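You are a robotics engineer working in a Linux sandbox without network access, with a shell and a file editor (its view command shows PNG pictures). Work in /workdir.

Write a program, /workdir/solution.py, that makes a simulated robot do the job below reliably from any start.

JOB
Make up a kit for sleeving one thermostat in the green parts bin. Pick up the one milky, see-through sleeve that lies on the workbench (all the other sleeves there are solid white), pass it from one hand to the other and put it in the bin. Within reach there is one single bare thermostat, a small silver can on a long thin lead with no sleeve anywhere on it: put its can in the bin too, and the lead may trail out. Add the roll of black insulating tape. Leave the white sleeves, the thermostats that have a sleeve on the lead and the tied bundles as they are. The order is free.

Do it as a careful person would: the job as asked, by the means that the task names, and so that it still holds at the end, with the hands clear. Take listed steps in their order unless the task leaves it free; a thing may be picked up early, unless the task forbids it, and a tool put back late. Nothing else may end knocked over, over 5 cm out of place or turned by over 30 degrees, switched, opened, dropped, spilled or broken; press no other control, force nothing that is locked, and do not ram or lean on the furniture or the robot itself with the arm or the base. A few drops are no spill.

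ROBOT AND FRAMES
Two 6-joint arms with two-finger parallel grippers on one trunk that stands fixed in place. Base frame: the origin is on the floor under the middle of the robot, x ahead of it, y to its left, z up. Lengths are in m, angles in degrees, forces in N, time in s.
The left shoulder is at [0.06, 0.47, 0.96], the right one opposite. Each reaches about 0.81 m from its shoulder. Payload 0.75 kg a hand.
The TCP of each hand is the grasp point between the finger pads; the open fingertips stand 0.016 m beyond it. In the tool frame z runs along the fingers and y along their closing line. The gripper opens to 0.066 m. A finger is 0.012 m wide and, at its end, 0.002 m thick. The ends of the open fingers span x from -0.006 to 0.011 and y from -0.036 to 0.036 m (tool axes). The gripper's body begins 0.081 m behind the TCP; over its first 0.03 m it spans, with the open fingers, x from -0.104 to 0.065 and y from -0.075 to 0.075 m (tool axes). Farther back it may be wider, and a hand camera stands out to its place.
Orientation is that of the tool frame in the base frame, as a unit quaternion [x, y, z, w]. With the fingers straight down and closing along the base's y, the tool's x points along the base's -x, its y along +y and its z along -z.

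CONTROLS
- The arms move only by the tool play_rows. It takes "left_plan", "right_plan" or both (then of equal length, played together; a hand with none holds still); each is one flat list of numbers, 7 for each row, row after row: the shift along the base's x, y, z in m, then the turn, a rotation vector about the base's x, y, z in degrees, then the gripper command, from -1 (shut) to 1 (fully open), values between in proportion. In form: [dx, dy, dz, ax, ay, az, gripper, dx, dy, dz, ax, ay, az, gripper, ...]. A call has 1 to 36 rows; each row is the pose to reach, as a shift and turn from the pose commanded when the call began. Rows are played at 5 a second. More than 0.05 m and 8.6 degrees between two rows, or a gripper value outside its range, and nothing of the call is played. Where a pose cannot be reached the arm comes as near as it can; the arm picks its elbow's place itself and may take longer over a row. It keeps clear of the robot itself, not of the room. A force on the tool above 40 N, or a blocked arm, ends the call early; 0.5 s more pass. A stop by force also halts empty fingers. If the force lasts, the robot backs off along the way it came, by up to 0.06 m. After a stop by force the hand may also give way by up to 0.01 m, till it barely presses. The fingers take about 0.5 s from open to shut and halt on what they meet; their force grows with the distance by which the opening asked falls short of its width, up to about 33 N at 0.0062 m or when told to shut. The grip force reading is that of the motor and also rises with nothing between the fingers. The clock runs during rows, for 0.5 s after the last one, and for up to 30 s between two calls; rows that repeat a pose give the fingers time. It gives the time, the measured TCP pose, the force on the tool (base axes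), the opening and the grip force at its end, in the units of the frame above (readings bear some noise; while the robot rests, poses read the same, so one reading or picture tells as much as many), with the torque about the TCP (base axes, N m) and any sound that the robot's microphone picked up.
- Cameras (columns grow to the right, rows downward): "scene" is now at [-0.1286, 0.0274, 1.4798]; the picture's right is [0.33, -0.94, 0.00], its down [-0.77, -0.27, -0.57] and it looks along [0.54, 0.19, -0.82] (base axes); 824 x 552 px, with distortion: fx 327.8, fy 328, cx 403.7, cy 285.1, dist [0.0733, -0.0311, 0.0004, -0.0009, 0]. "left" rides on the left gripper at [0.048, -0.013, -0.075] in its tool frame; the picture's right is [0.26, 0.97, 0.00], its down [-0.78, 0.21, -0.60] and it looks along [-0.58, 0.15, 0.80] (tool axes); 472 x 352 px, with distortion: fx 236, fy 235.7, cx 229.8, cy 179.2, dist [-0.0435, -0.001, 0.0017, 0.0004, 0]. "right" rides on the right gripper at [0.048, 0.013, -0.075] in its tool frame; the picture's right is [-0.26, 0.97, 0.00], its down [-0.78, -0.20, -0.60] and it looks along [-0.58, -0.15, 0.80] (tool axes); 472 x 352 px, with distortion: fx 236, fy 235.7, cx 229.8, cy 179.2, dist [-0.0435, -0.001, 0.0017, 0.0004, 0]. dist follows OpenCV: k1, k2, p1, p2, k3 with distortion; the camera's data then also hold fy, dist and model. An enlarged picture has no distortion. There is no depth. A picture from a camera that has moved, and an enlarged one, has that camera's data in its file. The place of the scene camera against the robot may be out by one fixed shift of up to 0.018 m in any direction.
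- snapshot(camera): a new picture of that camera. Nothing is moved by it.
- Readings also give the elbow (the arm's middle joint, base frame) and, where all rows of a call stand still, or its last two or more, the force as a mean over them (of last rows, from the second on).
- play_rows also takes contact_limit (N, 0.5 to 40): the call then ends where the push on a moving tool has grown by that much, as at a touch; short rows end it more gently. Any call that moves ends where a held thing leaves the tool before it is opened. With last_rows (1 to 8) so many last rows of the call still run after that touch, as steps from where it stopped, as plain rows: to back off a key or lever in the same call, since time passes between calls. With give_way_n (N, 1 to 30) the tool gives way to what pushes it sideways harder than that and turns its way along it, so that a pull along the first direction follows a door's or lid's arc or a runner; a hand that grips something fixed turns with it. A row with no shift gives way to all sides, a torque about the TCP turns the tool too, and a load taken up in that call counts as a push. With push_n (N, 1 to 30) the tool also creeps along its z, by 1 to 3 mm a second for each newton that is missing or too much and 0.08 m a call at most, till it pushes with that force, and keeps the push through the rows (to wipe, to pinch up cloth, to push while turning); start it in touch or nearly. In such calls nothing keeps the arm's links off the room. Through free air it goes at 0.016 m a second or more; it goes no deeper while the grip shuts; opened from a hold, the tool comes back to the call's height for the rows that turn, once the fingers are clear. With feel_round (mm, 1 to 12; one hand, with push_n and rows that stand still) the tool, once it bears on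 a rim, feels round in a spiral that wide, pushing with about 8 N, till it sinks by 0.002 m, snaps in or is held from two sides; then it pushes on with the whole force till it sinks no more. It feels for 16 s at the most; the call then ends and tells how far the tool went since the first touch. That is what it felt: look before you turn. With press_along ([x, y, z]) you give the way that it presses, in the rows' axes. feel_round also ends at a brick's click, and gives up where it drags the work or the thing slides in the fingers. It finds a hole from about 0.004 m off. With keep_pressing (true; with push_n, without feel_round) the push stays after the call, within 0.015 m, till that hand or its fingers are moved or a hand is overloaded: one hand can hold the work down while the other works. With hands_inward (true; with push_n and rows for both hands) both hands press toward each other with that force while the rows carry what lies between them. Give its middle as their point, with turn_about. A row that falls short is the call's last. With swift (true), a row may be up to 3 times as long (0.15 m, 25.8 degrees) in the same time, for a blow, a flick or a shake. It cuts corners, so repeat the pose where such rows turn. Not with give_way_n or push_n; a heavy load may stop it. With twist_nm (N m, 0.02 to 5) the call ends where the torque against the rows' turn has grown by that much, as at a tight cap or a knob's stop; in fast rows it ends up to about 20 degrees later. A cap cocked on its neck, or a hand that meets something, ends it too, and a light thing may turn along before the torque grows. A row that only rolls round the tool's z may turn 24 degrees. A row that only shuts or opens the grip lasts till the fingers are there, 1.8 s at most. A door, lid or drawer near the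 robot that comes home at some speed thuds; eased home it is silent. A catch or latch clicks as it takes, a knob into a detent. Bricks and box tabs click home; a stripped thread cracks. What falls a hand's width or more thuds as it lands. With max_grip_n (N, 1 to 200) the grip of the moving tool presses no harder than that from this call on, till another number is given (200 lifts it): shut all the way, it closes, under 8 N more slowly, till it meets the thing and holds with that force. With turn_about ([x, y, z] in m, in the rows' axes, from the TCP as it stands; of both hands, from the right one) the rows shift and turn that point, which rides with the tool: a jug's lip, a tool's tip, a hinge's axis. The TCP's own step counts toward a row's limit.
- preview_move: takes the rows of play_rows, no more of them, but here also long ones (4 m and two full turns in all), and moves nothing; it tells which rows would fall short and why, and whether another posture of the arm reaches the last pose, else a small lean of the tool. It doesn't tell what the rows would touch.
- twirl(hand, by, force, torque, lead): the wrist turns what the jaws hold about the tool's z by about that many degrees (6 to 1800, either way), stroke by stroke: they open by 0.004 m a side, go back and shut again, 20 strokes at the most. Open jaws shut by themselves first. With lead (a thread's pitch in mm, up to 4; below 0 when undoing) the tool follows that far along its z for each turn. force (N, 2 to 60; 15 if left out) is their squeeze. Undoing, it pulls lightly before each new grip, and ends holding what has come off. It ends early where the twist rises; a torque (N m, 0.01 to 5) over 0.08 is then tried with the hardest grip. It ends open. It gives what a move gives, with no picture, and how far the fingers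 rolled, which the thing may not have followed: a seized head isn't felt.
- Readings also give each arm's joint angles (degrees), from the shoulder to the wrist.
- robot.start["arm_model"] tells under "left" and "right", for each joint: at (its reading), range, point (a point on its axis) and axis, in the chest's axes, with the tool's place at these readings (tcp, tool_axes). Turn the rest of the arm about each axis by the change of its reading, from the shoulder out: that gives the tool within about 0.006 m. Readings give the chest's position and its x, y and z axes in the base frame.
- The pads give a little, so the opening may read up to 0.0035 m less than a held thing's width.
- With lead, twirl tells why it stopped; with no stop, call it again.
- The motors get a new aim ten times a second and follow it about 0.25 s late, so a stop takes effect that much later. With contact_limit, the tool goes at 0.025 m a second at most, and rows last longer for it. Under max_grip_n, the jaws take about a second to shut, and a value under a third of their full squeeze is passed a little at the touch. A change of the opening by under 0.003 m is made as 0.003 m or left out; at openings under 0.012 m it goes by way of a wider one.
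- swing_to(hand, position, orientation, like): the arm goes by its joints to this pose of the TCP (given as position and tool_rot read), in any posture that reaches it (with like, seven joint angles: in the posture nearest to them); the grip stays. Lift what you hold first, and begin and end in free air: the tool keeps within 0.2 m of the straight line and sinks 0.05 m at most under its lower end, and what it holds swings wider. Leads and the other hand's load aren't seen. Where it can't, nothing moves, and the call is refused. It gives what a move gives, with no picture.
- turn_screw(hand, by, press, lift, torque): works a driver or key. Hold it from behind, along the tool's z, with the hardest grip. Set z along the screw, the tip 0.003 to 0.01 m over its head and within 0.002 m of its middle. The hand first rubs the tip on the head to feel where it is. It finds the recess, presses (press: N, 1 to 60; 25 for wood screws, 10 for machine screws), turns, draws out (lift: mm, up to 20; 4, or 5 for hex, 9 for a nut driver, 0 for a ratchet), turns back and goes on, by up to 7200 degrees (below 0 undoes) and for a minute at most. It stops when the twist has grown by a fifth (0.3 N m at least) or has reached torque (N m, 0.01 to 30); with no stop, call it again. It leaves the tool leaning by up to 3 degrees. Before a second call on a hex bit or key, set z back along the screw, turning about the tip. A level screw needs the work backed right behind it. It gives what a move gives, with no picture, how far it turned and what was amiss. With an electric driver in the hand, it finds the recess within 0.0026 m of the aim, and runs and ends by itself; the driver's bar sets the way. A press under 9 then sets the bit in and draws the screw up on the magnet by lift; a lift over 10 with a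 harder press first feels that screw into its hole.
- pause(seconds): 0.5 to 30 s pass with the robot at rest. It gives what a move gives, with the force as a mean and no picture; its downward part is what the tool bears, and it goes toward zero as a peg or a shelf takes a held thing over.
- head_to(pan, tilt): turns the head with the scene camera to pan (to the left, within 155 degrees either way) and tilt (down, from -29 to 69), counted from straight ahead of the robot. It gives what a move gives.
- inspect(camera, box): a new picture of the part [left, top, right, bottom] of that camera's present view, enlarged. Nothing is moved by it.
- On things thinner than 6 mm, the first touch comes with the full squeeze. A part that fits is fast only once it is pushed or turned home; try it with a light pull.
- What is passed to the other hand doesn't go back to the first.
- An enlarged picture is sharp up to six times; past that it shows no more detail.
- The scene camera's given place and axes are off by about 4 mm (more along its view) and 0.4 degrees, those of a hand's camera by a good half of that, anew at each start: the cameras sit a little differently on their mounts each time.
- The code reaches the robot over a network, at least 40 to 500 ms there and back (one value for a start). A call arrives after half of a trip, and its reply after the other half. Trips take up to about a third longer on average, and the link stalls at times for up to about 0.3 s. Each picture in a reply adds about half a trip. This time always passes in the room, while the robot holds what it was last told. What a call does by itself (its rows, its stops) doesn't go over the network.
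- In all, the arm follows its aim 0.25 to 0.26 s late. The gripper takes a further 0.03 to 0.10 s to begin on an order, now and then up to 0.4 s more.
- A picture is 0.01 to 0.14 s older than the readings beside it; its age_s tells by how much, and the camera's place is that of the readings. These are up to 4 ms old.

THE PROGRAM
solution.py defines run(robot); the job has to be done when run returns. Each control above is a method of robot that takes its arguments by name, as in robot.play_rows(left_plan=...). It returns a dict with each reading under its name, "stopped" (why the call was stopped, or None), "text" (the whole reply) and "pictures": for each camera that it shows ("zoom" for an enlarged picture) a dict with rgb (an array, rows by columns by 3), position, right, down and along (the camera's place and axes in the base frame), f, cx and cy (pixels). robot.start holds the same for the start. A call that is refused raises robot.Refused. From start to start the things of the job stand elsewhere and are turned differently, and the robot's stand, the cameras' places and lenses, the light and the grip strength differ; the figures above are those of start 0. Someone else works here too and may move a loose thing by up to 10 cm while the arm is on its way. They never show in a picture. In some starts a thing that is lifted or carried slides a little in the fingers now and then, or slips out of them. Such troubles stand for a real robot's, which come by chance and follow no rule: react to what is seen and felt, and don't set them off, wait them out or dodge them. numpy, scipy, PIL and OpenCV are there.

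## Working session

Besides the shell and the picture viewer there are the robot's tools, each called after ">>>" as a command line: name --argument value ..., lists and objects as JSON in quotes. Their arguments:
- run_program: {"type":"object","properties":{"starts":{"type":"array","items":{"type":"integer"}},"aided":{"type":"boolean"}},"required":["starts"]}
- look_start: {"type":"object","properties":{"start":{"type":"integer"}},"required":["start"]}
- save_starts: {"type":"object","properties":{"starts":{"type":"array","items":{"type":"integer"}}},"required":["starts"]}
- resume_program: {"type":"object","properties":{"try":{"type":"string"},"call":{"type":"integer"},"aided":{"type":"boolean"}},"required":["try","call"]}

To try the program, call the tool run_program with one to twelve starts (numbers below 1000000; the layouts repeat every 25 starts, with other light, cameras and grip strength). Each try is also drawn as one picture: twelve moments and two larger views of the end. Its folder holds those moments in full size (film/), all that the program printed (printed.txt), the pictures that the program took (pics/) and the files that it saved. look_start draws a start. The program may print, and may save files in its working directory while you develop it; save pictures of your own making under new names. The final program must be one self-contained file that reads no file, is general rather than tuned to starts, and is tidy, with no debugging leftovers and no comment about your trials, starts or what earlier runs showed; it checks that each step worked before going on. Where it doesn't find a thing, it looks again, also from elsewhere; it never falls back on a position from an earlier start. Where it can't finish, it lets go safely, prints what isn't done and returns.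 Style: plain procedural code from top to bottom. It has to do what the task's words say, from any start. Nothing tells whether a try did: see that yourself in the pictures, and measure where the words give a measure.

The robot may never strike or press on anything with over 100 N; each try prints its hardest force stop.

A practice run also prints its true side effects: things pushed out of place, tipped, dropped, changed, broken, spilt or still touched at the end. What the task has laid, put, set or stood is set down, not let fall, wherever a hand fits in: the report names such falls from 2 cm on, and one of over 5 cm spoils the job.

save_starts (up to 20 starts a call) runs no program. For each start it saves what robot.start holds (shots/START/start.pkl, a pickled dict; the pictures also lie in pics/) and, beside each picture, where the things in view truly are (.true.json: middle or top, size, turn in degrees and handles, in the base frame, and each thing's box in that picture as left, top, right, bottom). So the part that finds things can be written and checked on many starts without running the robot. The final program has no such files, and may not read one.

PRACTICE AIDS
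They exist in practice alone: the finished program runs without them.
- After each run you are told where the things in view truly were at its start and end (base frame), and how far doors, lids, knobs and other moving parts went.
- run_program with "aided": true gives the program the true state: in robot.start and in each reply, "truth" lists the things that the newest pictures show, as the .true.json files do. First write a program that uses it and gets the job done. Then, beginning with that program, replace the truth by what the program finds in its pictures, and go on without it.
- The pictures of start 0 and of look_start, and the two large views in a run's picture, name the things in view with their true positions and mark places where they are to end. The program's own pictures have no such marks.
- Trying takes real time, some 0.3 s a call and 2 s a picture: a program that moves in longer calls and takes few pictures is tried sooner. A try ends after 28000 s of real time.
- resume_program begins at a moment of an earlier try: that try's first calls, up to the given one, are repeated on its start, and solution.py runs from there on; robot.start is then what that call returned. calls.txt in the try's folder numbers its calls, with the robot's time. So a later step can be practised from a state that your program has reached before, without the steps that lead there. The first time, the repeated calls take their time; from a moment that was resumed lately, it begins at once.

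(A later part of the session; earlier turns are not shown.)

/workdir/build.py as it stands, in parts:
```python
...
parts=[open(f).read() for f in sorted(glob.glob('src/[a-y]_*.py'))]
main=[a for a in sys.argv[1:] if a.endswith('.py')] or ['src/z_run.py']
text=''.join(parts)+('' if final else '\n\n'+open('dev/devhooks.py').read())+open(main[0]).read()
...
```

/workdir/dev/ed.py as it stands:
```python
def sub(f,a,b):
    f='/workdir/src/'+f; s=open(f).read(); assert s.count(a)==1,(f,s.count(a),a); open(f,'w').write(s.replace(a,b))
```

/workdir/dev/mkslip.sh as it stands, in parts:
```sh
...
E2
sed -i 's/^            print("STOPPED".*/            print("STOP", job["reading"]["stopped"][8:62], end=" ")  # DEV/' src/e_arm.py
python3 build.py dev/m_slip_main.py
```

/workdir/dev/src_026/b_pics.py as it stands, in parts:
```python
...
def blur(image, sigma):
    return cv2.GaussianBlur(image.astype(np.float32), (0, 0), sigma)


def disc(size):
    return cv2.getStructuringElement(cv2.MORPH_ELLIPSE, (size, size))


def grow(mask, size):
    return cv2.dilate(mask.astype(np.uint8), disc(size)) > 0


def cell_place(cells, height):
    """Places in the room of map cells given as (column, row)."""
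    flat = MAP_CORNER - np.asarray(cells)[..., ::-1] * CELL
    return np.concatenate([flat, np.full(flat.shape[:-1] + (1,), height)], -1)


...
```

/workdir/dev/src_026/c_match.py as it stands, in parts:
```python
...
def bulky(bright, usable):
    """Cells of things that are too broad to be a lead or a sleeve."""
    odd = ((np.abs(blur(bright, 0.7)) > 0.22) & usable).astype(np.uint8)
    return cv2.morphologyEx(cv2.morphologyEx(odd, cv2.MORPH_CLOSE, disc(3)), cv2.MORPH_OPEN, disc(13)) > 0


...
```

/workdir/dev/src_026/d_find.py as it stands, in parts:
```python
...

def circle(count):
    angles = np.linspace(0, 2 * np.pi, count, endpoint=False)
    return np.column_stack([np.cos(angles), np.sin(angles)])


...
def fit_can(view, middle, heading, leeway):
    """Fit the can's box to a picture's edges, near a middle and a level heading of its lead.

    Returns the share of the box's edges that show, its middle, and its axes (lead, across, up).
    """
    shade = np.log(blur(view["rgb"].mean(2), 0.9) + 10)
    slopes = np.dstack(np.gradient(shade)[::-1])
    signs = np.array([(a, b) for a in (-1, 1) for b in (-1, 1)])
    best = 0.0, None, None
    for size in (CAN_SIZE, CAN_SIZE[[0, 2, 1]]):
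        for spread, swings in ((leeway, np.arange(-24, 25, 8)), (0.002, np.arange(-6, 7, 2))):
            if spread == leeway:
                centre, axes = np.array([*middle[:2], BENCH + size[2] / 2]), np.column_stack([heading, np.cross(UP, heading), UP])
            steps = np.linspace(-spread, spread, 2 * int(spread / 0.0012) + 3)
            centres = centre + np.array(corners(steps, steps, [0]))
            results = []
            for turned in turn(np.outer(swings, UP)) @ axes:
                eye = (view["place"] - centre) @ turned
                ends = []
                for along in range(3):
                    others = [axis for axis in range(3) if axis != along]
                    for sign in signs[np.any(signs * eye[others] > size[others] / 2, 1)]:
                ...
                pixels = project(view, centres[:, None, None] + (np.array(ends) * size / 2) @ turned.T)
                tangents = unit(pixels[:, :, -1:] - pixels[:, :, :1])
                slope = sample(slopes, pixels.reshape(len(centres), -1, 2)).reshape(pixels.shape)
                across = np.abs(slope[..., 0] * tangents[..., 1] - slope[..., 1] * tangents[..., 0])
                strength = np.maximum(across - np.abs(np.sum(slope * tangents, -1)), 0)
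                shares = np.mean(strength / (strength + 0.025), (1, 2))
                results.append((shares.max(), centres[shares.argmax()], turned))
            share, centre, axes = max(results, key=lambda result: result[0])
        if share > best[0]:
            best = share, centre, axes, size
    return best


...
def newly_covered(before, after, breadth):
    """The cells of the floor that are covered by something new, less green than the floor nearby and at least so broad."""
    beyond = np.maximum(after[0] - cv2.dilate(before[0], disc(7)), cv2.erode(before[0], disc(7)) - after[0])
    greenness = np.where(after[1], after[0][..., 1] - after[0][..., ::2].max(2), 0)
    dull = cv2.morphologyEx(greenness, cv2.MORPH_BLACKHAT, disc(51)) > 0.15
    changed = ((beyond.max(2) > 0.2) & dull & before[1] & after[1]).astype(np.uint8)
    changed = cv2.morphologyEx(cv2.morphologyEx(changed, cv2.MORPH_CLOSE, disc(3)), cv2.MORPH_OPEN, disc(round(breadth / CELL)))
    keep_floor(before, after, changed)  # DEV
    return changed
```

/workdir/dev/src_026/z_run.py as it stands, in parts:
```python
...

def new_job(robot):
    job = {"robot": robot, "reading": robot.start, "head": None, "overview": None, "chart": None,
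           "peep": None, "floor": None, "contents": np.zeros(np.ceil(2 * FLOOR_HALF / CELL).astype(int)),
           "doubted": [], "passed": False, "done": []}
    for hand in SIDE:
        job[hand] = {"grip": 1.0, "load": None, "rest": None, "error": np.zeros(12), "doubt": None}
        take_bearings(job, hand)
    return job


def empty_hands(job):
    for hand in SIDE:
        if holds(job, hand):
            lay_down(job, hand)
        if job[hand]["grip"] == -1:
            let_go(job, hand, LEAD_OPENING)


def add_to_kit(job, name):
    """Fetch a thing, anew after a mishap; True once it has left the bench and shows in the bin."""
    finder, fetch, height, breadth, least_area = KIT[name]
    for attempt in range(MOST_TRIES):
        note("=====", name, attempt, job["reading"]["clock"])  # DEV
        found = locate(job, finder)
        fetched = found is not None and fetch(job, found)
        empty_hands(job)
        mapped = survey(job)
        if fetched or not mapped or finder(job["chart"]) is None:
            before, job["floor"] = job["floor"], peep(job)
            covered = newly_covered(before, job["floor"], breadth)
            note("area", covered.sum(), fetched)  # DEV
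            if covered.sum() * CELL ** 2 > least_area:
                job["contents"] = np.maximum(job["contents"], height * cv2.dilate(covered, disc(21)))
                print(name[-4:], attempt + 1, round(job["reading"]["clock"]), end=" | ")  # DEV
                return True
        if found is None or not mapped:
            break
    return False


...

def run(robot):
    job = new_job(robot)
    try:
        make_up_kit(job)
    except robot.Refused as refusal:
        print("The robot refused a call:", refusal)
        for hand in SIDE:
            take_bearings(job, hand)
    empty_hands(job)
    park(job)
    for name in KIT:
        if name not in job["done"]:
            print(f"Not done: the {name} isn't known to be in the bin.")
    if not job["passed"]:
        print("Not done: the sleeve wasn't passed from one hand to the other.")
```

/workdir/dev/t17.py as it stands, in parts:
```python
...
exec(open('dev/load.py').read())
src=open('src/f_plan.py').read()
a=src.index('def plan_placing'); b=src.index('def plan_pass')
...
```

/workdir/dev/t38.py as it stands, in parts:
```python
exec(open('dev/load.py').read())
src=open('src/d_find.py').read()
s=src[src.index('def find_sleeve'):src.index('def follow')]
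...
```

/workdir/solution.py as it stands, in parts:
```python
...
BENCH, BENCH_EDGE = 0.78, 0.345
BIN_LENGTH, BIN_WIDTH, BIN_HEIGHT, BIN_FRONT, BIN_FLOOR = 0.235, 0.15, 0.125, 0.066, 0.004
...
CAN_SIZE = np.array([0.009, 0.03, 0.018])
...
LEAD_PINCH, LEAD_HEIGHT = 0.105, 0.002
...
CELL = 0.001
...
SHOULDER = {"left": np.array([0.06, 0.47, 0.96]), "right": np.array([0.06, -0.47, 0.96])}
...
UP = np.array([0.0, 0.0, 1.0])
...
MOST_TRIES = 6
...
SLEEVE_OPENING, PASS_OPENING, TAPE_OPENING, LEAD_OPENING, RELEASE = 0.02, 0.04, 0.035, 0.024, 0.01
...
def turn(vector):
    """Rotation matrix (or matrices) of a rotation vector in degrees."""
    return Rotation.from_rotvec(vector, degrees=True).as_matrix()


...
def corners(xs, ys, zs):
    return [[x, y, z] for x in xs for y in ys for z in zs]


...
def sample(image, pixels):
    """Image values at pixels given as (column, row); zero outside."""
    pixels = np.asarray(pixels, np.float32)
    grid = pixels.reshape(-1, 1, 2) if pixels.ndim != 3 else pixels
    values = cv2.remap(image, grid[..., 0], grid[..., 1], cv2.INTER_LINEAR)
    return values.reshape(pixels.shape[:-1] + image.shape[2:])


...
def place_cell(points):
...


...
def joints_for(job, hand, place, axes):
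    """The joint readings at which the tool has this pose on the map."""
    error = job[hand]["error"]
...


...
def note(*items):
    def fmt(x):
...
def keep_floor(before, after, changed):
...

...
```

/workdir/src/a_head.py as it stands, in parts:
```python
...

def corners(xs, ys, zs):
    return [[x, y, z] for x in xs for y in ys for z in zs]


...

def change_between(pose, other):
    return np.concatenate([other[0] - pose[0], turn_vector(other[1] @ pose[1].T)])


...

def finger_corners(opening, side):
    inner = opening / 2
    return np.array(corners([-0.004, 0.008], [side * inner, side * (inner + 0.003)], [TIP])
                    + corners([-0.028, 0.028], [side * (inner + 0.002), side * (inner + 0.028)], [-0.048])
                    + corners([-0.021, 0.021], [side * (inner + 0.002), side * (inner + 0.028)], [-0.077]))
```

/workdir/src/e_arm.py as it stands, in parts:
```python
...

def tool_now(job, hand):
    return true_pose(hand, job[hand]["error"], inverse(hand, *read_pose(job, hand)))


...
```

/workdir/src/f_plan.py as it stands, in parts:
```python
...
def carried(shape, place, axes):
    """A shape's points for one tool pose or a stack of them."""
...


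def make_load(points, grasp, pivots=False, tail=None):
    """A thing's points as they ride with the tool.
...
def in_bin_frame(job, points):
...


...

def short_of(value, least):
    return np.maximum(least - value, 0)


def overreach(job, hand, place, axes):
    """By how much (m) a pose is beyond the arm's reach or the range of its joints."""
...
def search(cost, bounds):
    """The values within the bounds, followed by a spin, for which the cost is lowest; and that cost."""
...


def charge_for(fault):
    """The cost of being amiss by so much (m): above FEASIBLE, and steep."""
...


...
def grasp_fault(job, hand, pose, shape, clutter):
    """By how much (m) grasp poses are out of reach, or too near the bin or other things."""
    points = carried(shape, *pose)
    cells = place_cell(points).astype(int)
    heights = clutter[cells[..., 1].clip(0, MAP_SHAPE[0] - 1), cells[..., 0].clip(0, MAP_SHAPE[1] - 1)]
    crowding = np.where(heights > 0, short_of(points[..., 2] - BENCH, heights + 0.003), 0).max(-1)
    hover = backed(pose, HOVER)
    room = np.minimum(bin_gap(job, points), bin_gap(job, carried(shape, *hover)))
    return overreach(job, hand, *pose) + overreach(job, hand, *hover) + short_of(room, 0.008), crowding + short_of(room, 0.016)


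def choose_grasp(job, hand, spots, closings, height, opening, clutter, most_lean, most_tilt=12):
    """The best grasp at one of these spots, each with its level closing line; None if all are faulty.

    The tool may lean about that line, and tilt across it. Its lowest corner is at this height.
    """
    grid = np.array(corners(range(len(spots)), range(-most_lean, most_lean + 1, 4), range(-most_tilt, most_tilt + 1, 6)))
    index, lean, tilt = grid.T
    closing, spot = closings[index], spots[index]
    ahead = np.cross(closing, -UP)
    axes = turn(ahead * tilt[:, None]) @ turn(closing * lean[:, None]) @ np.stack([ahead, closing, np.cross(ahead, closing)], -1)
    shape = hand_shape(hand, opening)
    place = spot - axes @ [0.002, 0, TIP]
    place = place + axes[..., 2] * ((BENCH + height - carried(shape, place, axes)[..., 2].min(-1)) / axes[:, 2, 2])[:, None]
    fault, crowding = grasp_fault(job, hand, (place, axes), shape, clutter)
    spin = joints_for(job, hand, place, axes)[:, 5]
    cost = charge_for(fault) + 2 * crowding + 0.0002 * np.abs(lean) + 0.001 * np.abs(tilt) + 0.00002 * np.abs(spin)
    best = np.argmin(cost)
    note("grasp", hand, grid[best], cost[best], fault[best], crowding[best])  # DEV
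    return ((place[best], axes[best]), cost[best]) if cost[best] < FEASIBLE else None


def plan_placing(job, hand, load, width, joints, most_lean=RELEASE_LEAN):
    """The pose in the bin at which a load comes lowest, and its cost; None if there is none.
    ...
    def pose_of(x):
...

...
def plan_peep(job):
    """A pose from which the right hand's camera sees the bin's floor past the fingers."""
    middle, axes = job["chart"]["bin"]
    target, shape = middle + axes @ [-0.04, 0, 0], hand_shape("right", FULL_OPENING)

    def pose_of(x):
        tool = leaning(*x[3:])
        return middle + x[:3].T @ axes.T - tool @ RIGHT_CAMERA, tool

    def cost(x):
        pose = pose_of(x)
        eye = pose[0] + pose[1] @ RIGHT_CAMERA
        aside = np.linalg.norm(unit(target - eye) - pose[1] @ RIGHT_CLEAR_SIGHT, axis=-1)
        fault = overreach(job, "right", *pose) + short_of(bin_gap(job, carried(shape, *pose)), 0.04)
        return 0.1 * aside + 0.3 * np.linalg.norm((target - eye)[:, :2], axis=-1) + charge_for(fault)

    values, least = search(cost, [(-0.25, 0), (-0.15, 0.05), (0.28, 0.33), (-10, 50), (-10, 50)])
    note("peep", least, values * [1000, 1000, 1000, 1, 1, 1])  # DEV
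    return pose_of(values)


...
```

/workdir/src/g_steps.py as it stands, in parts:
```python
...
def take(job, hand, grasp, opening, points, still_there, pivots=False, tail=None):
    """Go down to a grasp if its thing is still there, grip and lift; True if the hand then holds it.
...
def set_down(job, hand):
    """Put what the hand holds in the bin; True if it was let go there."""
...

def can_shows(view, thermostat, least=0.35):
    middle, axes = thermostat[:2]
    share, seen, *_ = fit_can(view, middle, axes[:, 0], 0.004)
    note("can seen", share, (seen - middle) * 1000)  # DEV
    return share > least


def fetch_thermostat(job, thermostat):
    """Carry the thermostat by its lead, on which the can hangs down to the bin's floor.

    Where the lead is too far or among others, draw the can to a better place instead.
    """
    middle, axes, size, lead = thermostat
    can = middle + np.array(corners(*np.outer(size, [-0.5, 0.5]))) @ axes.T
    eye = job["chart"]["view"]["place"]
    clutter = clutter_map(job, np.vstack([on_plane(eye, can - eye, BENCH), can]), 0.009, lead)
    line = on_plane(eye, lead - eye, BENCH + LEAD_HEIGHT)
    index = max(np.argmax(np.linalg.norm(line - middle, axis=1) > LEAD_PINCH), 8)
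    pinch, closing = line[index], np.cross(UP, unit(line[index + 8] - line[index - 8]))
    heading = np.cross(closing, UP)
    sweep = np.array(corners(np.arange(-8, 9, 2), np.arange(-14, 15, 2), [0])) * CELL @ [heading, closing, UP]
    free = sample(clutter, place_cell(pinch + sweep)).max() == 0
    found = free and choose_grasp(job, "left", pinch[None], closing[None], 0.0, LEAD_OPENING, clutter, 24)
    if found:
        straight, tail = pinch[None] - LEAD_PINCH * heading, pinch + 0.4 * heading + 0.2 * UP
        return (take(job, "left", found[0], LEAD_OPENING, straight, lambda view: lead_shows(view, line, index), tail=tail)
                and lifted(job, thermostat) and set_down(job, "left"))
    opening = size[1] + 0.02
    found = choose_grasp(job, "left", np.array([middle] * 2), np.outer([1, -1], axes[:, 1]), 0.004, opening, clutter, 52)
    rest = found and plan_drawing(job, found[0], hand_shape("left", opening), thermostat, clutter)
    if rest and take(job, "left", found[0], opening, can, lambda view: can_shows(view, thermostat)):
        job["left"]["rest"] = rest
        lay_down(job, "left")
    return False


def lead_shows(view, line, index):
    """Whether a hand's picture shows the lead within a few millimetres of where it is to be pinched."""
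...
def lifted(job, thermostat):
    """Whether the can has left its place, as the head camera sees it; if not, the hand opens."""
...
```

>>> run_program --starts '[53,55]'

```text
start 53: the program ran to its end; ended at 372 s after 158 calls; force stops 0; side effects: milky sleeve was let fall 3 cm into its place; picture: runs/032_start53/film.png
truly, at the start (base frame, m): milky sleeve middle [0.574, 0.14, 0.782], turned -90.0 degrees; green parts bin middle [0.63, -0.02, 0.842], turned -90.0 degrees; thermostat middle [0.667, 0.164, 0.789], turned -104.0 degrees; insulating tape middle [0.516, 0.137, 0.789], turned -163.0 degrees; half-sleeved thermostat middle [0.452, 0.071, 0.789], turned 4.0 degrees; sleeved thermostat middle [0.488, 0.227, 0.789], turned -102.0 degrees; lead wire middle [0.44, 0.303, 0.782]; half-fitted sleeve middle [0.432, 0.313, 0.782], turned 84.0 degrees; sleeved thermostat middle [0.522, 0.243, 0.789], turned -82.0 degrees; sleeved thermostat middle [0.513, 0.286, 0.789], turned -76.0 degrees; fitted sleeve middle [0.541, 0.225, 0.785], turned 5.0 degrees; sleeved thermostat middle [0.501, 0.329, 0.789], turned -90.0 degrees; sleeved thermostat middle [0.539, 0.272, 0.789], turned -130.0 degrees; wide sleeve bundle middle [0.478, -0.328, 0.809], turned -90.0 degrees; fitted sleeve middle [0.576, 0.253, 0.785], turned 12.0 degrees; fitted sleeve middle [0.587, 0.248, 0.788], turned -20.0 degrees
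truly, at the end (base frame, m): green parts bin middle [0.629, -0.019, 0.842], turned -90.0 degrees; thermostat middle [0.58, -0.006, 0.807], turned -110.0 degrees; insulating tape middle [0.579, -0.006, 0.797], turned 125.0 degrees; wide sleeve bundle middle [0.478, -0.328, 0.809], turned -90.0 degrees; half-fitted sleeve middle [0.432, 0.313, 0.782], turned 84.0 degrees; lead wire middle [0.44, 0.303, 0.782]; sleeved thermostat middle [0.501, 0.329, 0.789], turned -90.0 degrees; sleeved thermostat middle [0.513, 0.286, 0.789], turned -76.0 degrees
eeve 1 165 | tape 1 264 | stat 2 366 |

start 55: the program ran to its end; ended at 419 s after 181 calls; force stops 0; side effects: none; picture: runs/032_start55/film.png
truly, at the start (base frame, m): milky sleeve middle [0.574, 0.14, 0.782], turned -90.0 degrees; green parts bin middle [0.63, -0.02, 0.842], turned -90.0 degrees; thermostat middle [0.667, 0.164, 0.789], turned -104.0 degrees; insulating tape middle [0.497, 0.131, 0.789], turned 24.0 degrees; lead wire middle [0.44, 0.303, 0.782]; half-fitted sleeve middle [0.432, 0.313, 0.782], turned 84.0 degrees; sleeved thermostat middle [0.488, 0.227, 0.789], turned -102.0 degrees; sleeved thermostat middle [0.513, 0.286, 0.789], turned -76.0 degrees; sleeved thermostat middle [0.522, 0.243, 0.789], turned -82.0 degrees; sleeved thermostat middle [0.501, 0.33, 0.789], turned -90.0 degrees; sleeved thermostat middle [0.539, 0.272, 0.789], turned -130.0 degrees; half-sleeved thermostat middle [0.452, 0.071, 0.789], turned 4.0 degrees; fitted sleeve middle [0.541, 0.225, 0.785], turned 5.0 degrees; fitted sleeve middle [0.554, 0.322, 0.785], turned -13.0 degrees; fitted sleeve middle [0.567, 0.29, 0.785], turned 0.0 degrees; fitted sleeve middle [0.576, 0.253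, 0.785], turned 12.0 degrees
truly, at the end (base frame, m): milky sleeve middle [0.508, -0.029, 0.786], turned 128.0 degrees; green parts bin middle [0.541, -0.024, 0.842], turned -90.0 degrees; thermostat middle [0.489, -0.001, 0.793], turned -126.0 degrees; insulating tape middle [0.534, -0.038, 0.797], turned -46.0 degrees; wide sleeve bundle middle [0.479, -0.328, 0.809], turned -90.0 degrees; half-fitted sleeve middle [0.432, 0.313, 0.782], turned 84.0 degrees; lead wire middle [0.44, 0.303, 0.782]; sleeved thermostat middle [0.501, 0.33, 0.789], turned -90.0 degrees; sleeved thermostat middle [0.513, 0.286, 0.789], turned -76.0 degrees
eeve 1 230 | tape 1 310 | stat 2 413 |
```

```bash
cd /workdir && grep -n "^chart\|=====\|^area" runs/032_start55/notes.txt | cut -c1-120; echo; sed -n 1,45p runs/032_start55/notes.txt | grep -v "^   ->" | cut -c1-150; echo; awk '/===== tape 0/,/===== bare/' runs/032_start53/notes.txt | grep "placing\|^grip\|area" | cut -c1-170; awk '/===== milky/,/===== tape/' runs/032_start53/notes.txt | grep "placing\|^grip\|area" | cut -c1-170
```

```text
3:chart -> 01 [ 0.64  -0.015  0.78 ] -0.02783 0.006287
32:chart -> 07 [ 0.55  -0.019  0.78 ] -0.05729 0.006286
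40:chart -> 09 [ 0.55  -0.019  0.78 ] -0.06017 0.006285
41:chart -> 10 [ 0.55  -0.019  0.78 ] -0.05508 0.006284
69:chart -> 16 [ 0.55  -0.019  0.78 ] -0.06013 0.006283
70:===== milky sleeve 0 126.2
120:chart -> 27 [ 0.55  -0.019  0.78 ] -0.05614 0.006282
126:area 605 True
127:===== tape 0 230.5
164:chart -> 37 [ 0.55  -0.019  0.78 ] -0.05288 0.006281
170:area 2370 True
171:===== bare thermostat 0 309.8
197:chart -> 43 [ 0.55  -0.019  0.78 ] -0.05821 0.00628
200:===== bare thermostat 1 351.9
232:chart -> 51 [ 0.55  -0.019  0.78 ] -0.06518 0.006279
238:area 271 True

move left 4.8 [-0.6 -2.1 -2.2] [ 0.115  0.229 -0.229] 0.066 False F 11
move right 4.8 [-0.5  3.1 -2.4] [-0.344  0.229 -0.115] 0.066 False F 14
chart -> 01 [ 0.64  -0.015  0.78 ] -0.02783 0.006287
grip left 9.7 0.066 0.066 0.1 None
travel left 0.16 0.018
move left 15.2 [-1.1  0.9  0.9] [0.104 0.071 0.234] 0.066 False F 20
look left True [11.4 12.4  0.4] [ 2.6 -1.   0.2] [4.  5.1 3. ] 337/407 26/26
grip left 16.9 0.066 0.066 0.1 None
travel left 0 0.018
move left 20.5 [ 0.9  0.2 -3.1] [ 0.171 -0.099 -0.04 ] 0.066 False F 7
look left True [ 1.1 -2.7 -0.1] [-0.339  0.581 -0.07 ] [2.1 1.9 1.7] 384/438 260/260
move left 26.5 [1.5 0.2 0. ] [-0. -0.  0.] 0.066 False F 12
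grip right 27.7 0.066 0.066 0.1 None
travel right 0.16 0.018
move right 33.2 [ 0.1 -1.8 -2.3] [-0.266 -0.22  -0.039] 0.066 False F 21
look right True [11.2  0.3 -0.9] [-1.7 -1.2  1.1] [3.5 5.2 4.4] 131/272 362/362
grip right 34.9 0.066 0.066 0 None
travel right 0.16 0.018
move right 38.2 [ 1.   0.8 -0.2] [ 0.01  -0.234 -0.182] 0.066 False F 17
look right True [-2.8  7.2  0.1] [-0.576  0.102 -0.145] [1.4 1.3 1.9] 293/368 255/263
peep 0.01149 [ -68.4  -24.8  283.7   18.5   16.1 -123.9]
grip right 40.4 0.066 0.066 0.1 None
travel right 0.16 0.018
move right 51.1 [-0.047 -0.036  0.345] [0.596 0.275 0.652] 0.066 False F 5
look right False [-0.8 -1.  -2.4] [-0.491 -0.251  0.503] [2.1 0.9 0.8] 203/381 175/352
move right 58.1 [0.4 1.4 0. ] [-0.573  0.115 -0.229] 0.066 False F 14
chart -> 07 [ 0.55  -0.019  0.78 ] -0.05729 0.006286
peep 0.000244 [ -39.9   -0.3  287.1    9.4   14.1 -108.8]
grip right 61.8 0.066 0.066 0.1 None
travel right 0.16 0.018
move right 68.5 [-0.3 -1.5  1.1] [0.87  0.172 0.197] 0.066 False F 15
look right True [-1.8 -5.5 -1.3] [-0.793  0.22   0.377] [1.4 1.4 1. ] 0/187 226/226
move right 74.8 [-0.7 -1.7 -1. ] [-0.344 -0.344 -0.344] 0.066 False F 14
chart -> 09 [ 0.55  -0.019  0.78 ] -0.06017 0.006285
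chart -> 10 [ 0.55  -0.019  0.78 ] -0.05508 0.006284
grip left 79.9 0.066 0.066 0 None
travel left 0.16 0.018
move left 85.1 [-0.8 -1.3  0.8] [-0.239  0.185  0.219] 0.066 False F 6
look left True [13.1 12.8 -0. ] [ 2.5 -1.3 -0. ] [3.3 5.9 4.3] 461/513 29/29

placing left 0.0464 [-60.2  18.8  81.5  56.    0.7 -89.5] low 22 mean 53 top 84
placing left 0.05387 [-46.3   8.4  80.1  56.   -5.7  84.5] low 21 mean 52 top 83
grip left 183.4 0.035 0.0347 0.2 None
grip left 197.1 0 0.0132 21 None
placing left 0.0472 [-61.   24.2  80.9  56.1  -0.4 -90.6] low 23 mean 54 top 85
grip left 218.1 0.0252 0.025 0 None
grip left 224.1 0 0.0127 21 None
placing left 0.04368 [-67.9  15.9  76.6  47.1  -2.6 -90. ] low 21 mean 50 top 79
grip left 239.4 0.0246 0.0246 0 None
grip left 245.6 0 0 16.5 None
grip left 247 0.024 0.024 0.1 None
grip right 256.8 0.066 0.0658 0.2 None
area 2716 True
grip left 61.1 0.02 0.0196 0.1 None
grip left 74.4 0 0.0036 21.4 None
grip right 86.8 0.04 0.04 0.1 None
grip right 104.4 0 0.0036 20.8 None
grip left 105.8 0.04 0.0396 0.1 None
placing right 0.04872 [-59.1  15.1  63.   32.   12.7  62.3] low -9 mean 31 top 65
grip right 137.7 0 0.0043 1.9 None
grip right 139.5 0.0154 0.0154 0 None
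grip right 146.4 0 0 14.8 None
grip right 148.2 0.024 0.024 0 None
grip right 158.1 0.066 0.0658 0.1 None
area 495 True
```

```bash
cd /workdir && python3 - <<'E'
exec(open('dev/ed.py').read())
sub('g_steps.py','''    index = max(np.argmax(np.linalg.norm(line - middle, axis=1) > LEAD_PINCH), 8)
''','''    far_enough = np.linalg.norm(line - middle, axis=1) > LEAD_PINCH
    index = np.clip(np.argmax(far_enough), 8, len(line) - 9)
''')
sub('g_steps.py','''    free = sample(clutter, place_cell(pinch + sweep)).max() == 0
''','''    free = far_enough[index] and sample(clutter, place_cell(pinch + sweep)).max() == 0
''')
sub('z_run.py','''    """Fetch a thing, anew after a mishap; True once it has left the bench and shows in the bin."""
''','''    """Fetch a thing, anew after a mishap; True once it shows in the bin, and clearly so if it was lost on the way."""
''')
sub('z_run.py','covered.sum() * CELL ** 2 > least_area:','covered.sum() * CELL ** 2 > least_area * (1 if fetched else 1.7):')
E
python3 build.py final; awk 'length>120{print FILENAME":"FNR": "length": "$0}' solution.py; python3 -m pyflakes solution.py 2>&1 | head; python3 - <<'E'
import ast,re
s=open('/workdir/solution.py').read(); t=ast.parse(s)
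names=[n.name for n in t.body if isinstance(n,ast.FunctionDef)]+[x.id for n in t.body if isinstance(n,ast.Assign) for g in n.targets for x in ast.walk(g) if isinstance(x,ast.Name)]
print([n for n in names if len(re.findall(r'\b'+n+r'\b',s))<2])
for f in ast.walk(t):
    if isinstance(f,ast.FunctionDef):
        st={x.id for x in ast.walk(f) if isinstance(x,ast.Name) and isinstance(x.ctx,ast.Store)}|{a.arg for a in f.args.args}
        ld={x.id for x in ast.walk(f) if isinstance(x,ast.Name) and isinstance(x.ctx,ast.Load)}
        if st-ld-{'_'}: print(f.name, st-ld-{'_'})
E
grep -n "note(\|keep_\|DEV\|open(" solution.py
```

```text
1610 lines
solution.py:313: 121:         points += corners([-x, x], [0.004 - y, y - 0.004], [height]) + corners([0.004 - x, x - 0.004], [-y, y], [height])
solution.py:634: 130:                 centre, axes = np.array([*middle[:2], BENCH + size[2] / 2]), np.column_stack([heading, np.cross(UP, heading), UP])
solution.py:732: 123:     """The cells of the floor that are covered by something new, less green than the floor nearby and at least so broad."""
solution.py:737: 128:     changed = cv2.morphologyEx(cv2.morphologyEx(changed, cv2.MORPH_CLOSE, disc(3)), cv2.MORPH_OPEN, disc(round(breadth / CELL)))
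solution.py:881: 127:     return np.vstack([points] + [np.linspace(points[a], points[b], int(np.linalg.norm(points[a] - points[b]) / step) + 2)[1:-1]
solution.py:888: 122:     rail = corners([-0.021, 0.021], [-0.076, 0.076], [-0.077, -0.1]) + corners([-0.036, 0.036], [-0.015, 0.015], [-0.097])
solution.py:889: 125:     bracket = [[x, y, z] for x, z in ((-0.036, -0.085), (-0.104, -0.096), (-0.117, -0.122), (-0.077, -0.14), (-0.03, -0.137))
solution.py:904: 122:     return np.min([np.sqrt(sum(np.maximum(np.maximum(a - axis, axis - b), 0) ** 2 for axis, a, b in zip(grid, low, high)))
solution.py:1044: 127:     return overreach(job, hand, *pose) + overreach(job, hand, *hover) + short_of(room, 0.008), crowding + short_of(room, 0.016)
solution.py:1052: 121:     grid = np.array(corners(range(len(spots)), range(-most_lean, most_lean + 1, 4), range(-most_tilt, most_tilt + 1, 6)))
solution.py:1056: 129:     axes = turn(ahead * tilt[:, None]) @ turn(closing * lean[:, None]) @ np.stack([ahead, closing, np.cross(ahead, closing)], -1)
solution.py:1059: 124:     place = place + axes[..., 2] * ((BENCH + height - carried(shape, place, axes)[..., 2].min(-1)) / axes[:, 2, 2])[:, None]
solution.py:1117: 122:     """Poses of both hands, above the height of the bin's rim, for passing the sleeve (given in the left tool's frame)."""
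solution.py:1173: 122:     patch = np.array(corners(np.arange(-0.025, LEAD_PINCH + 0.025, 0.005), np.arange(-0.035, 0.036, 0.005), [0])) @ axes.T
solution.py:1175: 123:     fault, crowding = grasp_fault(job, "left", (grasp[0] + shifts, np.tile(grasp[1], (len(shifts), 1, 1))), shape, clutter)
solution.py:1177: 124:     cost = (charge_for(fault + short_of(middle[0] + shifts[:, 0], BENCH_EDGE + 0.05)) + 2 * crowding + 0.5 * crowded.mean(1)
solution.py:1181: 122:     return (grasp[0] + shifts[best], grasp[1]) if cost[best] < FEASIBLE and np.linalg.norm(shifts[best]) > 0.025 else None
solution.py:1421: 122:     job["right"].update(load=make_load(sleeve, goal, pivots=True), rest=(goal[0] + (BENCH + 0.01 - lowest) * UP, goal[1]))
solution.py:1434: 121:         placing = found and plan_placing(job, hand, make_load(points, found[0]), width, joints_for(job, hand, *found[0]))
solution.py:1502: 122:         return (take(job, "left", found[0], LEAD_OPENING, straight, lambda view: lead_shows(view, line, index), tail=tail)
solution.py:1505: 121:     found = choose_grasp(job, "left", np.array([middle] * 2), np.outer([1, -1], axes[:, 1]), 0.004, opening, clutter, 52)
python3.13: No module named pyflakes
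[]
plan_peep {'least'}
can_shows {'seen'}
add_to_kit {'attempt'}
```

```bash
cd /workdir && python3 - <<'E'
exec(open('dev/ed.py').read())
sub('b_pics.py','''        points += corners([-x, x], [0.004 - y, y - 0.004], [height]) + corners([0.004 - x, x - 0.004], [-y, y], [height])
''','''        points += corners([-x, x], [0.004 - y, y - 0.004], [height])
        points += corners([0.004 - x, x - 0.004], [-y, y], [height])
''')
sub('b_pics.py','''def grow(mask, size):
    return cv2.dilate(mask.astype(np.uint8), disc(size)) > 0
''','''def grow(mask, size):
    return cv2.dilate(mask.astype(np.uint8), disc(size)) > 0


def solid_parts(mask, size):
    """The parts of a mask that are at least so broad, with pinholes filled."""
    filled = cv2.morphologyEx(mask.astype(np.uint8), cv2.MORPH_CLOSE, disc(3))
    return cv2.morphologyEx(filled, cv2.MORPH_OPEN, disc(size))
''')
sub('c_match.py','''    odd = ((np.abs(blur(bright, 0.7)) > 0.22) & usable).astype(np.uint8)
    return cv2.morphologyEx(cv2.morphologyEx(odd, cv2.MORPH_CLOSE, disc(3)), cv2.MORPH_OPEN, disc(13)) > 0
''','''    return solid_parts((np.abs(blur(bright, 0.7)) > 0.22) & usable, 13) > 0
''')
sub('d_find.py','''    """The cells of the floor that are covered by something new, less green than the floor nearby and at least so broad."""
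''','''    """The floor's cells that are covered by something new, less green than the floor nearby and so broad."""
''')
sub('d_find.py','''    changed = ((beyond.max(2) > 0.2) & dull & before[1] & after[1]).astype(np.uint8)
    changed = cv2.morphologyEx(cv2.morphologyEx(changed, cv2.MORPH_CLOSE, disc(3)), cv2.MORPH_OPEN, disc(round(breadth / CELL)))
    keep_floor(before, after, changed)  # DEV
    return changed
''','''    changed = (beyond.max(2) > 0.2) & dull & before[1] & after[1]
    keep_floor(before, after, solid_parts(changed, round(breadth / CELL)))  # DEV
    return solid_parts(changed, round(breadth / CELL))
''')
sub('d_find.py','''    Returns the share of the box's edges that show, its middle, and its axes (lead, across, up).
''','''    Returns the share of the box's edges that show, its middle, its axes (lead, across, up) and its size.
''')
sub('d_find.py','''    best = 0.0, None, None
    for size in (CAN_SIZE, CAN_SIZE[[0, 2, 1]]):
        for spread, swings in ((leeway, np.arange(-24, 25, 8)), (0.002, np.arange(-6, 7, 2))):
            if spread == leeway:
                centre, axes = np.array([*middle[:2], BENCH + size[2] / 2]), np.column_stack([heading, np.cross(UP, heading), UP])
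''','''    fits = []
    for size in (CAN_SIZE, CAN_SIZE[[0, 2, 1]]):
        centre = np.array([*middle[:2], BENCH + size[2] / 2])
        axes = np.column_stack([heading, np.cross(UP, heading), UP])
        for spread, swings in ((leeway, np.arange(-24, 25, 8)), (0.002, np.arange(-6, 7, 2))):
''')
sub('d_find.py','''        if share > best[0]:
            best = share, centre, axes, size
    return best
''','''        fits.append((share, centre, axes, size))
    return max(fits, key=lambda fit: fit[0])
''')
sub('f_plan.py','''    return np.vstack([points] + [np.linspace(points[a], points[b], int(np.linalg.norm(points[a] - points[b]) / step) + 2)[1:-1]
                                 for a, b in edges])
''','''    lines = [np.linspace(a, b, int(np.linalg.norm(a - b) / step) + 2)[1:-1] for a, b in points[list(edges),]]
    return np.vstack([points, *lines])
''')
sub('f_plan.py','points[list(edges),]','points[np.array(list(edges))]')
sub('f_plan.py','''    rail = corners([-0.021, 0.021], [-0.076, 0.076], [-0.077, -0.1]) + corners([-0.036, 0.036], [-0.015, 0.015], [-0.097])
    bracket = [[x, y, z] for x, z in ((-0.036, -0.085), (-0.104, -0.096), (-0.117, -0.122), (-0.077, -0.14), (-0.03, -0.137))
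               for y in (-0.021, 0.021)]
''','''    rail = (corners([-0.021, 0.021], [-0.076, 0.076], [-0.077, -0.1])
            + corners([-0.036, 0.036], [-0.015, 0.015], [-0.097]))
    profile = (-0.036, -0.085), (-0.104, -0.096), (-0.117, -0.122), (-0.077, -0.14), (-0.03, -0.137)
    bracket = [[x, y, z] for x, z in profile for y in (-0.021, 0.021)]
''')
sub('f_plan.py','''    return np.min([np.sqrt(sum(np.maximum(np.maximum(a - axis, axis - b), 0) ** 2 for axis, a, b in zip(grid, low, high)))
                   for low, high in boxes], 0).astype(np.float32)
''','''    squares = [sum((axis - axis.clip(a, b)) ** 2 for axis, a, b in zip(grid, low, high)) for low, high in boxes]
    return np.sqrt(np.min(squares, 0)).astype(np.float32)
''')
sub('f_plan.py','''    """By how much (m) grasp poses are out of reach, or too near the bin or other things."""
''','''    """By how much (m) grasp poses are out of reach or too near the bin, and by how much they are crowded."""
''')
sub('f_plan.py','''    return overreach(job, hand, *pose) + overreach(job, hand, *hover) + short_of(room, 0.008), crowding + short_of(room, 0.016)
''','''    fault = overreach(job, hand, *pose) + overreach(job, hand, *hover) + short_of(room, 0.008)
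    return fault, crowding + short_of(room, 0.016)
''')
sub('f_plan.py','''    grid = np.array(corners(range(len(spots)), range(-most_lean, most_lean + 1, 4), range(-most_tilt, most_tilt + 1, 6)))
    index, lean, tilt = grid.T
''','''    leans, tilts = range(-most_lean, most_lean + 1, 4), range(-most_tilt, most_tilt + 1, 6)
    index, lean, tilt = np.transpose(corners(range(len(spots)), leans, tilts))
''')
sub('f_plan.py','note("grasp", hand, grid[best],','note("grasp", hand, index[best], lean[best], tilt[best],')
sub('f_plan.py','''    axes = turn(ahead * tilt[:, None]) @ turn(closing * lean[:, None]) @ np.stack([ahead, closing, np.cross(ahead, closing)], -1)
''','''    upright = np.stack([ahead, closing, np.cross(ahead, closing)], -1)
    axes = turn(ahead * tilt[:, None]) @ turn(closing * lean[:, None]) @ upright
''')
sub('f_plan.py','''    place = place + axes[..., 2] * ((BENCH + height - carried(shape, place, axes)[..., 2].min(-1)) / axes[:, 2, 2])[:, None]
''','''    rise = BENCH + height - carried(shape, place, axes)[..., 2].min(-1)
    place = place + axes[..., 2] * (rise / axes[:, 2, 2])[:, None]
''')
sub('f_plan.py','''    """Poses of both hands, above the height of the bin's rim, for passing the sleeve (given in the left tool's frame)."""
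''','''    """Poses of both hands, higher than the bin's rim, for passing the sleeve (given in the left tool's frame)."""
''')
sub('f_plan.py','''    values, least = search(cost, [(-0.25, 0), (-0.15, 0.05), (0.28, 0.33), (-10, 50), (-10, 50)])
    note("peep", least, values * [1000, 1000, 1000, 1, 1, 1])  # DEV
    return pose_of(values)
''','''    return pose_of(search(cost, [(-0.25, 0), (-0.15, 0.05), (0.28, 0.33), (-10, 50), (-10, 50)])[0])
''')
sub('f_plan.py','''    patch = np.array(corners(np.arange(-0.025, LEAD_PINCH + 0.025, 0.005), np.arange(-0.035, 0.036, 0.005), [0])) @ axes.T
    crowded = sample(clutter, place_cell(middle + shifts[:, None] + patch)) > 0
    fault, crowding = grasp_fault(job, "left", (grasp[0] + shifts, np.tile(grasp[1], (len(shifts), 1, 1))), shape, clutter)
    pinches = middle + shifts + LEAD_PINCH * axes[:, 0]
    cost = (charge_for(fault + short_of(middle[0] + shifts[:, 0], BENCH_EDGE + 0.05)) + 2 * crowding + 0.5 * crowded.mean(1)
            + short_of(0.58, np.linalg.norm((pinches - SHOULDER["left"])[:, :2], axis=1))
            + short_of(in_bin_frame(job, pinches)[:, 1], BIN_WIDTH / 2 + 0.095) + 0.1 * np.linalg.norm(shifts, axis=1))
''','''    patch = np.array(corners(np.arange(-0.025, LEAD_PINCH + 0.025, 0.005), np.arange(-0.035, 0.036, 0.005), [0]))
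    crowded = sample(clutter, place_cell(middle + shifts[:, None] + patch @ axes.T)) > 0
    poses = grasp[0] + shifts, np.tile(grasp[1], (len(shifts), 1, 1))
    fault, crowding = grasp_fault(job, "left", poses, shape, clutter)
    pinches, lengths = middle + shifts + LEAD_PINCH * axes[:, 0], np.linalg.norm(shifts, axis=1)
    cost = (charge_for(fault + short_of(middle[0] + shifts[:, 0], BENCH_EDGE + 0.05))
            + 2 * crowding + 0.5 * crowded.mean(1) + 0.1 * lengths
            + short_of(0.58, np.linalg.norm((pinches - SHOULDER["left"])[:, :2], axis=1))
            + short_of(in_bin_frame(job, pinches)[:, 1], BIN_WIDTH / 2 + 0.095))
''')
sub('f_plan.py','and np.linalg.norm(shifts[best]) > 0.025 else None','and lengths[best] > 0.025 else None')
sub('g_steps.py','''    job["right"].update(load=make_load(sleeve, goal, pivots=True), rest=(goal[0] + (BENCH + 0.01 - lowest) * UP, goal[1]))
''','''    rest = goal[0] + (BENCH + 0.01 - lowest) * UP, goal[1]
    job["right"].update(load=make_load(sleeve, goal, pivots=True), rest=rest)
''')
sub('g_steps.py','''        placing = found and plan_placing(job, hand, make_load(points, found[0]), width, joints_for(job, hand, *found[0]))
        if placing:
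            plans.append((found[1] + placing[1], len(plans), hand, found[0]))
''','''        if found:
            grasp, cost = found
            placing = plan_placing(job, hand, make_load(points, grasp), width, joints_for(job, hand, *grasp))
            if placing:
                plans.append((cost + placing[1], len(plans), hand, grasp))
''')
sub('g_steps.py','''def can_shows(view, thermostat, least=0.35):
    middle, axes = thermostat[:2]
    share, seen, *_ = fit_can(view, middle, axes[:, 0], 0.004)
    note("can seen", share, (seen - middle) * 1000)  # DEV
    return share > least
''','''def can_shows(view, thermostat, least=0.35):
    """Whether a picture shows the can at the place where it was found."""
    middle, axes = thermostat[:2]
    note("can seen", fit_can(view, middle, axes[:, 0], 0.004)[0])  # DEV
    return fit_can(view, middle, axes[:, 0], 0.004)[0] > least
''')
sub('g_steps.py','''        return (take(job, "left", found[0], LEAD_OPENING, straight, lambda view: lead_shows(view, line, index), tail=tail)
                and lifted(job, thermostat) and set_down(job, "left"))
    opening = size[1] + 0.02
    found = choose_grasp(job, "left", np.array([middle] * 2), np.outer([1, -1], axes[:, 1]), 0.004, opening, clutter, 52)
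''','''        taken = take(job, "left", found[0], LEAD_OPENING, straight, lambda view: lead_shows(view, line, index),
                     tail=tail)
        return taken and lifted(job, thermostat) and set_down(job, "left")
    opening, closings = size[1] + 0.02, np.outer([1, -1], axes[:, 1])
    found = choose_grasp(job, "left", np.array([middle] * 2), closings, 0.004, opening, clutter, 52)
''')
sub('z_run.py','''    for attempt in range(MOST_TRIES):
        note("=====", name, attempt, job["reading"]["clock"])  # DEV
''','''    for _ in range(MOST_TRIES):
        note("=====", name, _, job["reading"]["clock"])  # DEV
''')
sub('z_run.py','print(name[-4:], attempt + 1,','print(name[-4:], _ + 1,')
E
python3 build.py final; awk 'length>120{print FILENAME":"FNR": "length": "$0}' solution.py; python3 - <<'E'
import glob,numpy as np
def load(d):
    g={'note':lambda *a:None,'keep_floor':lambda *a:None}
    for f in sorted(glob.glob(d+'/[a-y]_*.py')): exec(compile(open(f).read(),f,'exec'),g)
    return g
a,b=load('/workdir/dev/src_026'),load('/workdir/src')
print(np.abs(a['BIN_DISTANCES']-b['BIN_DISTANCES']).max(), np.abs(a['hand_shape']('left',0.02)-b['hand_shape']('left',0.02)).max(), np.abs(a['BIN_HULL'][0]-b['BIN_HULL'][0]).max())
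import ast
t=ast.parse(open('/workdir/solution.py').read())
print([f.name for f in t.body if isinstance(f,ast.FunctionDef) and not ast.get_docstring(f)])
E
```

```text
1623 lines
0.0 0.0 0.0
['turn_vector', 'unit', 'corners', 'change_between', 'finger_corners', 'blur', 'disc', 'grow', 'place_cell', 'circle', 'over_bin', 'within_reach', 'read_pose', 'opening_of', 'tool_now', 'move_to', 'in_bin_frame', 'short_of', 'let_go', 'new_job', 'empty_hands', 'run']
```

```bash
cd /workdir && python3 - <<'E'
exec(open('dev/ed.py').read())
def doc(f, head, text): sub(f, head+'\n', head+'\n    """'+text+'"""\n')
doc('a_head.py','def corners(xs, ys, zs):','All points with one of these x, y and z values.')
doc('a_head.py','def change_between(pose, other):','The shift and turn that lead from one pose to the other.')
doc('a_head.py','def finger_corners(opening, side):',"Corners of one finger in the tool frame: four each at its tip, its knee and its root.")
doc('d_find.py','def circle(count):','Points at even steps round the unit circle.')
doc('e_arm.py','def tool_now(job, hand):','Where on the map the tool is by the latest readings.')
doc('f_plan.py','def short_of(value, least):','By how much a value falls short of the least that it should be.')
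doc('z_run.py','def new_job(robot):','All that is known of the room, the hands and the work so far.')
doc('z_run.py','def empty_hands(job):','Lay down on the bench what a hand still holds, and open shut fingers.')
doc('z_run.py','def run(robot):',"Make up the kit, take the hands clear, and tell what isn't done.")
E
python3 build.py
```

```text
1702 lines
```

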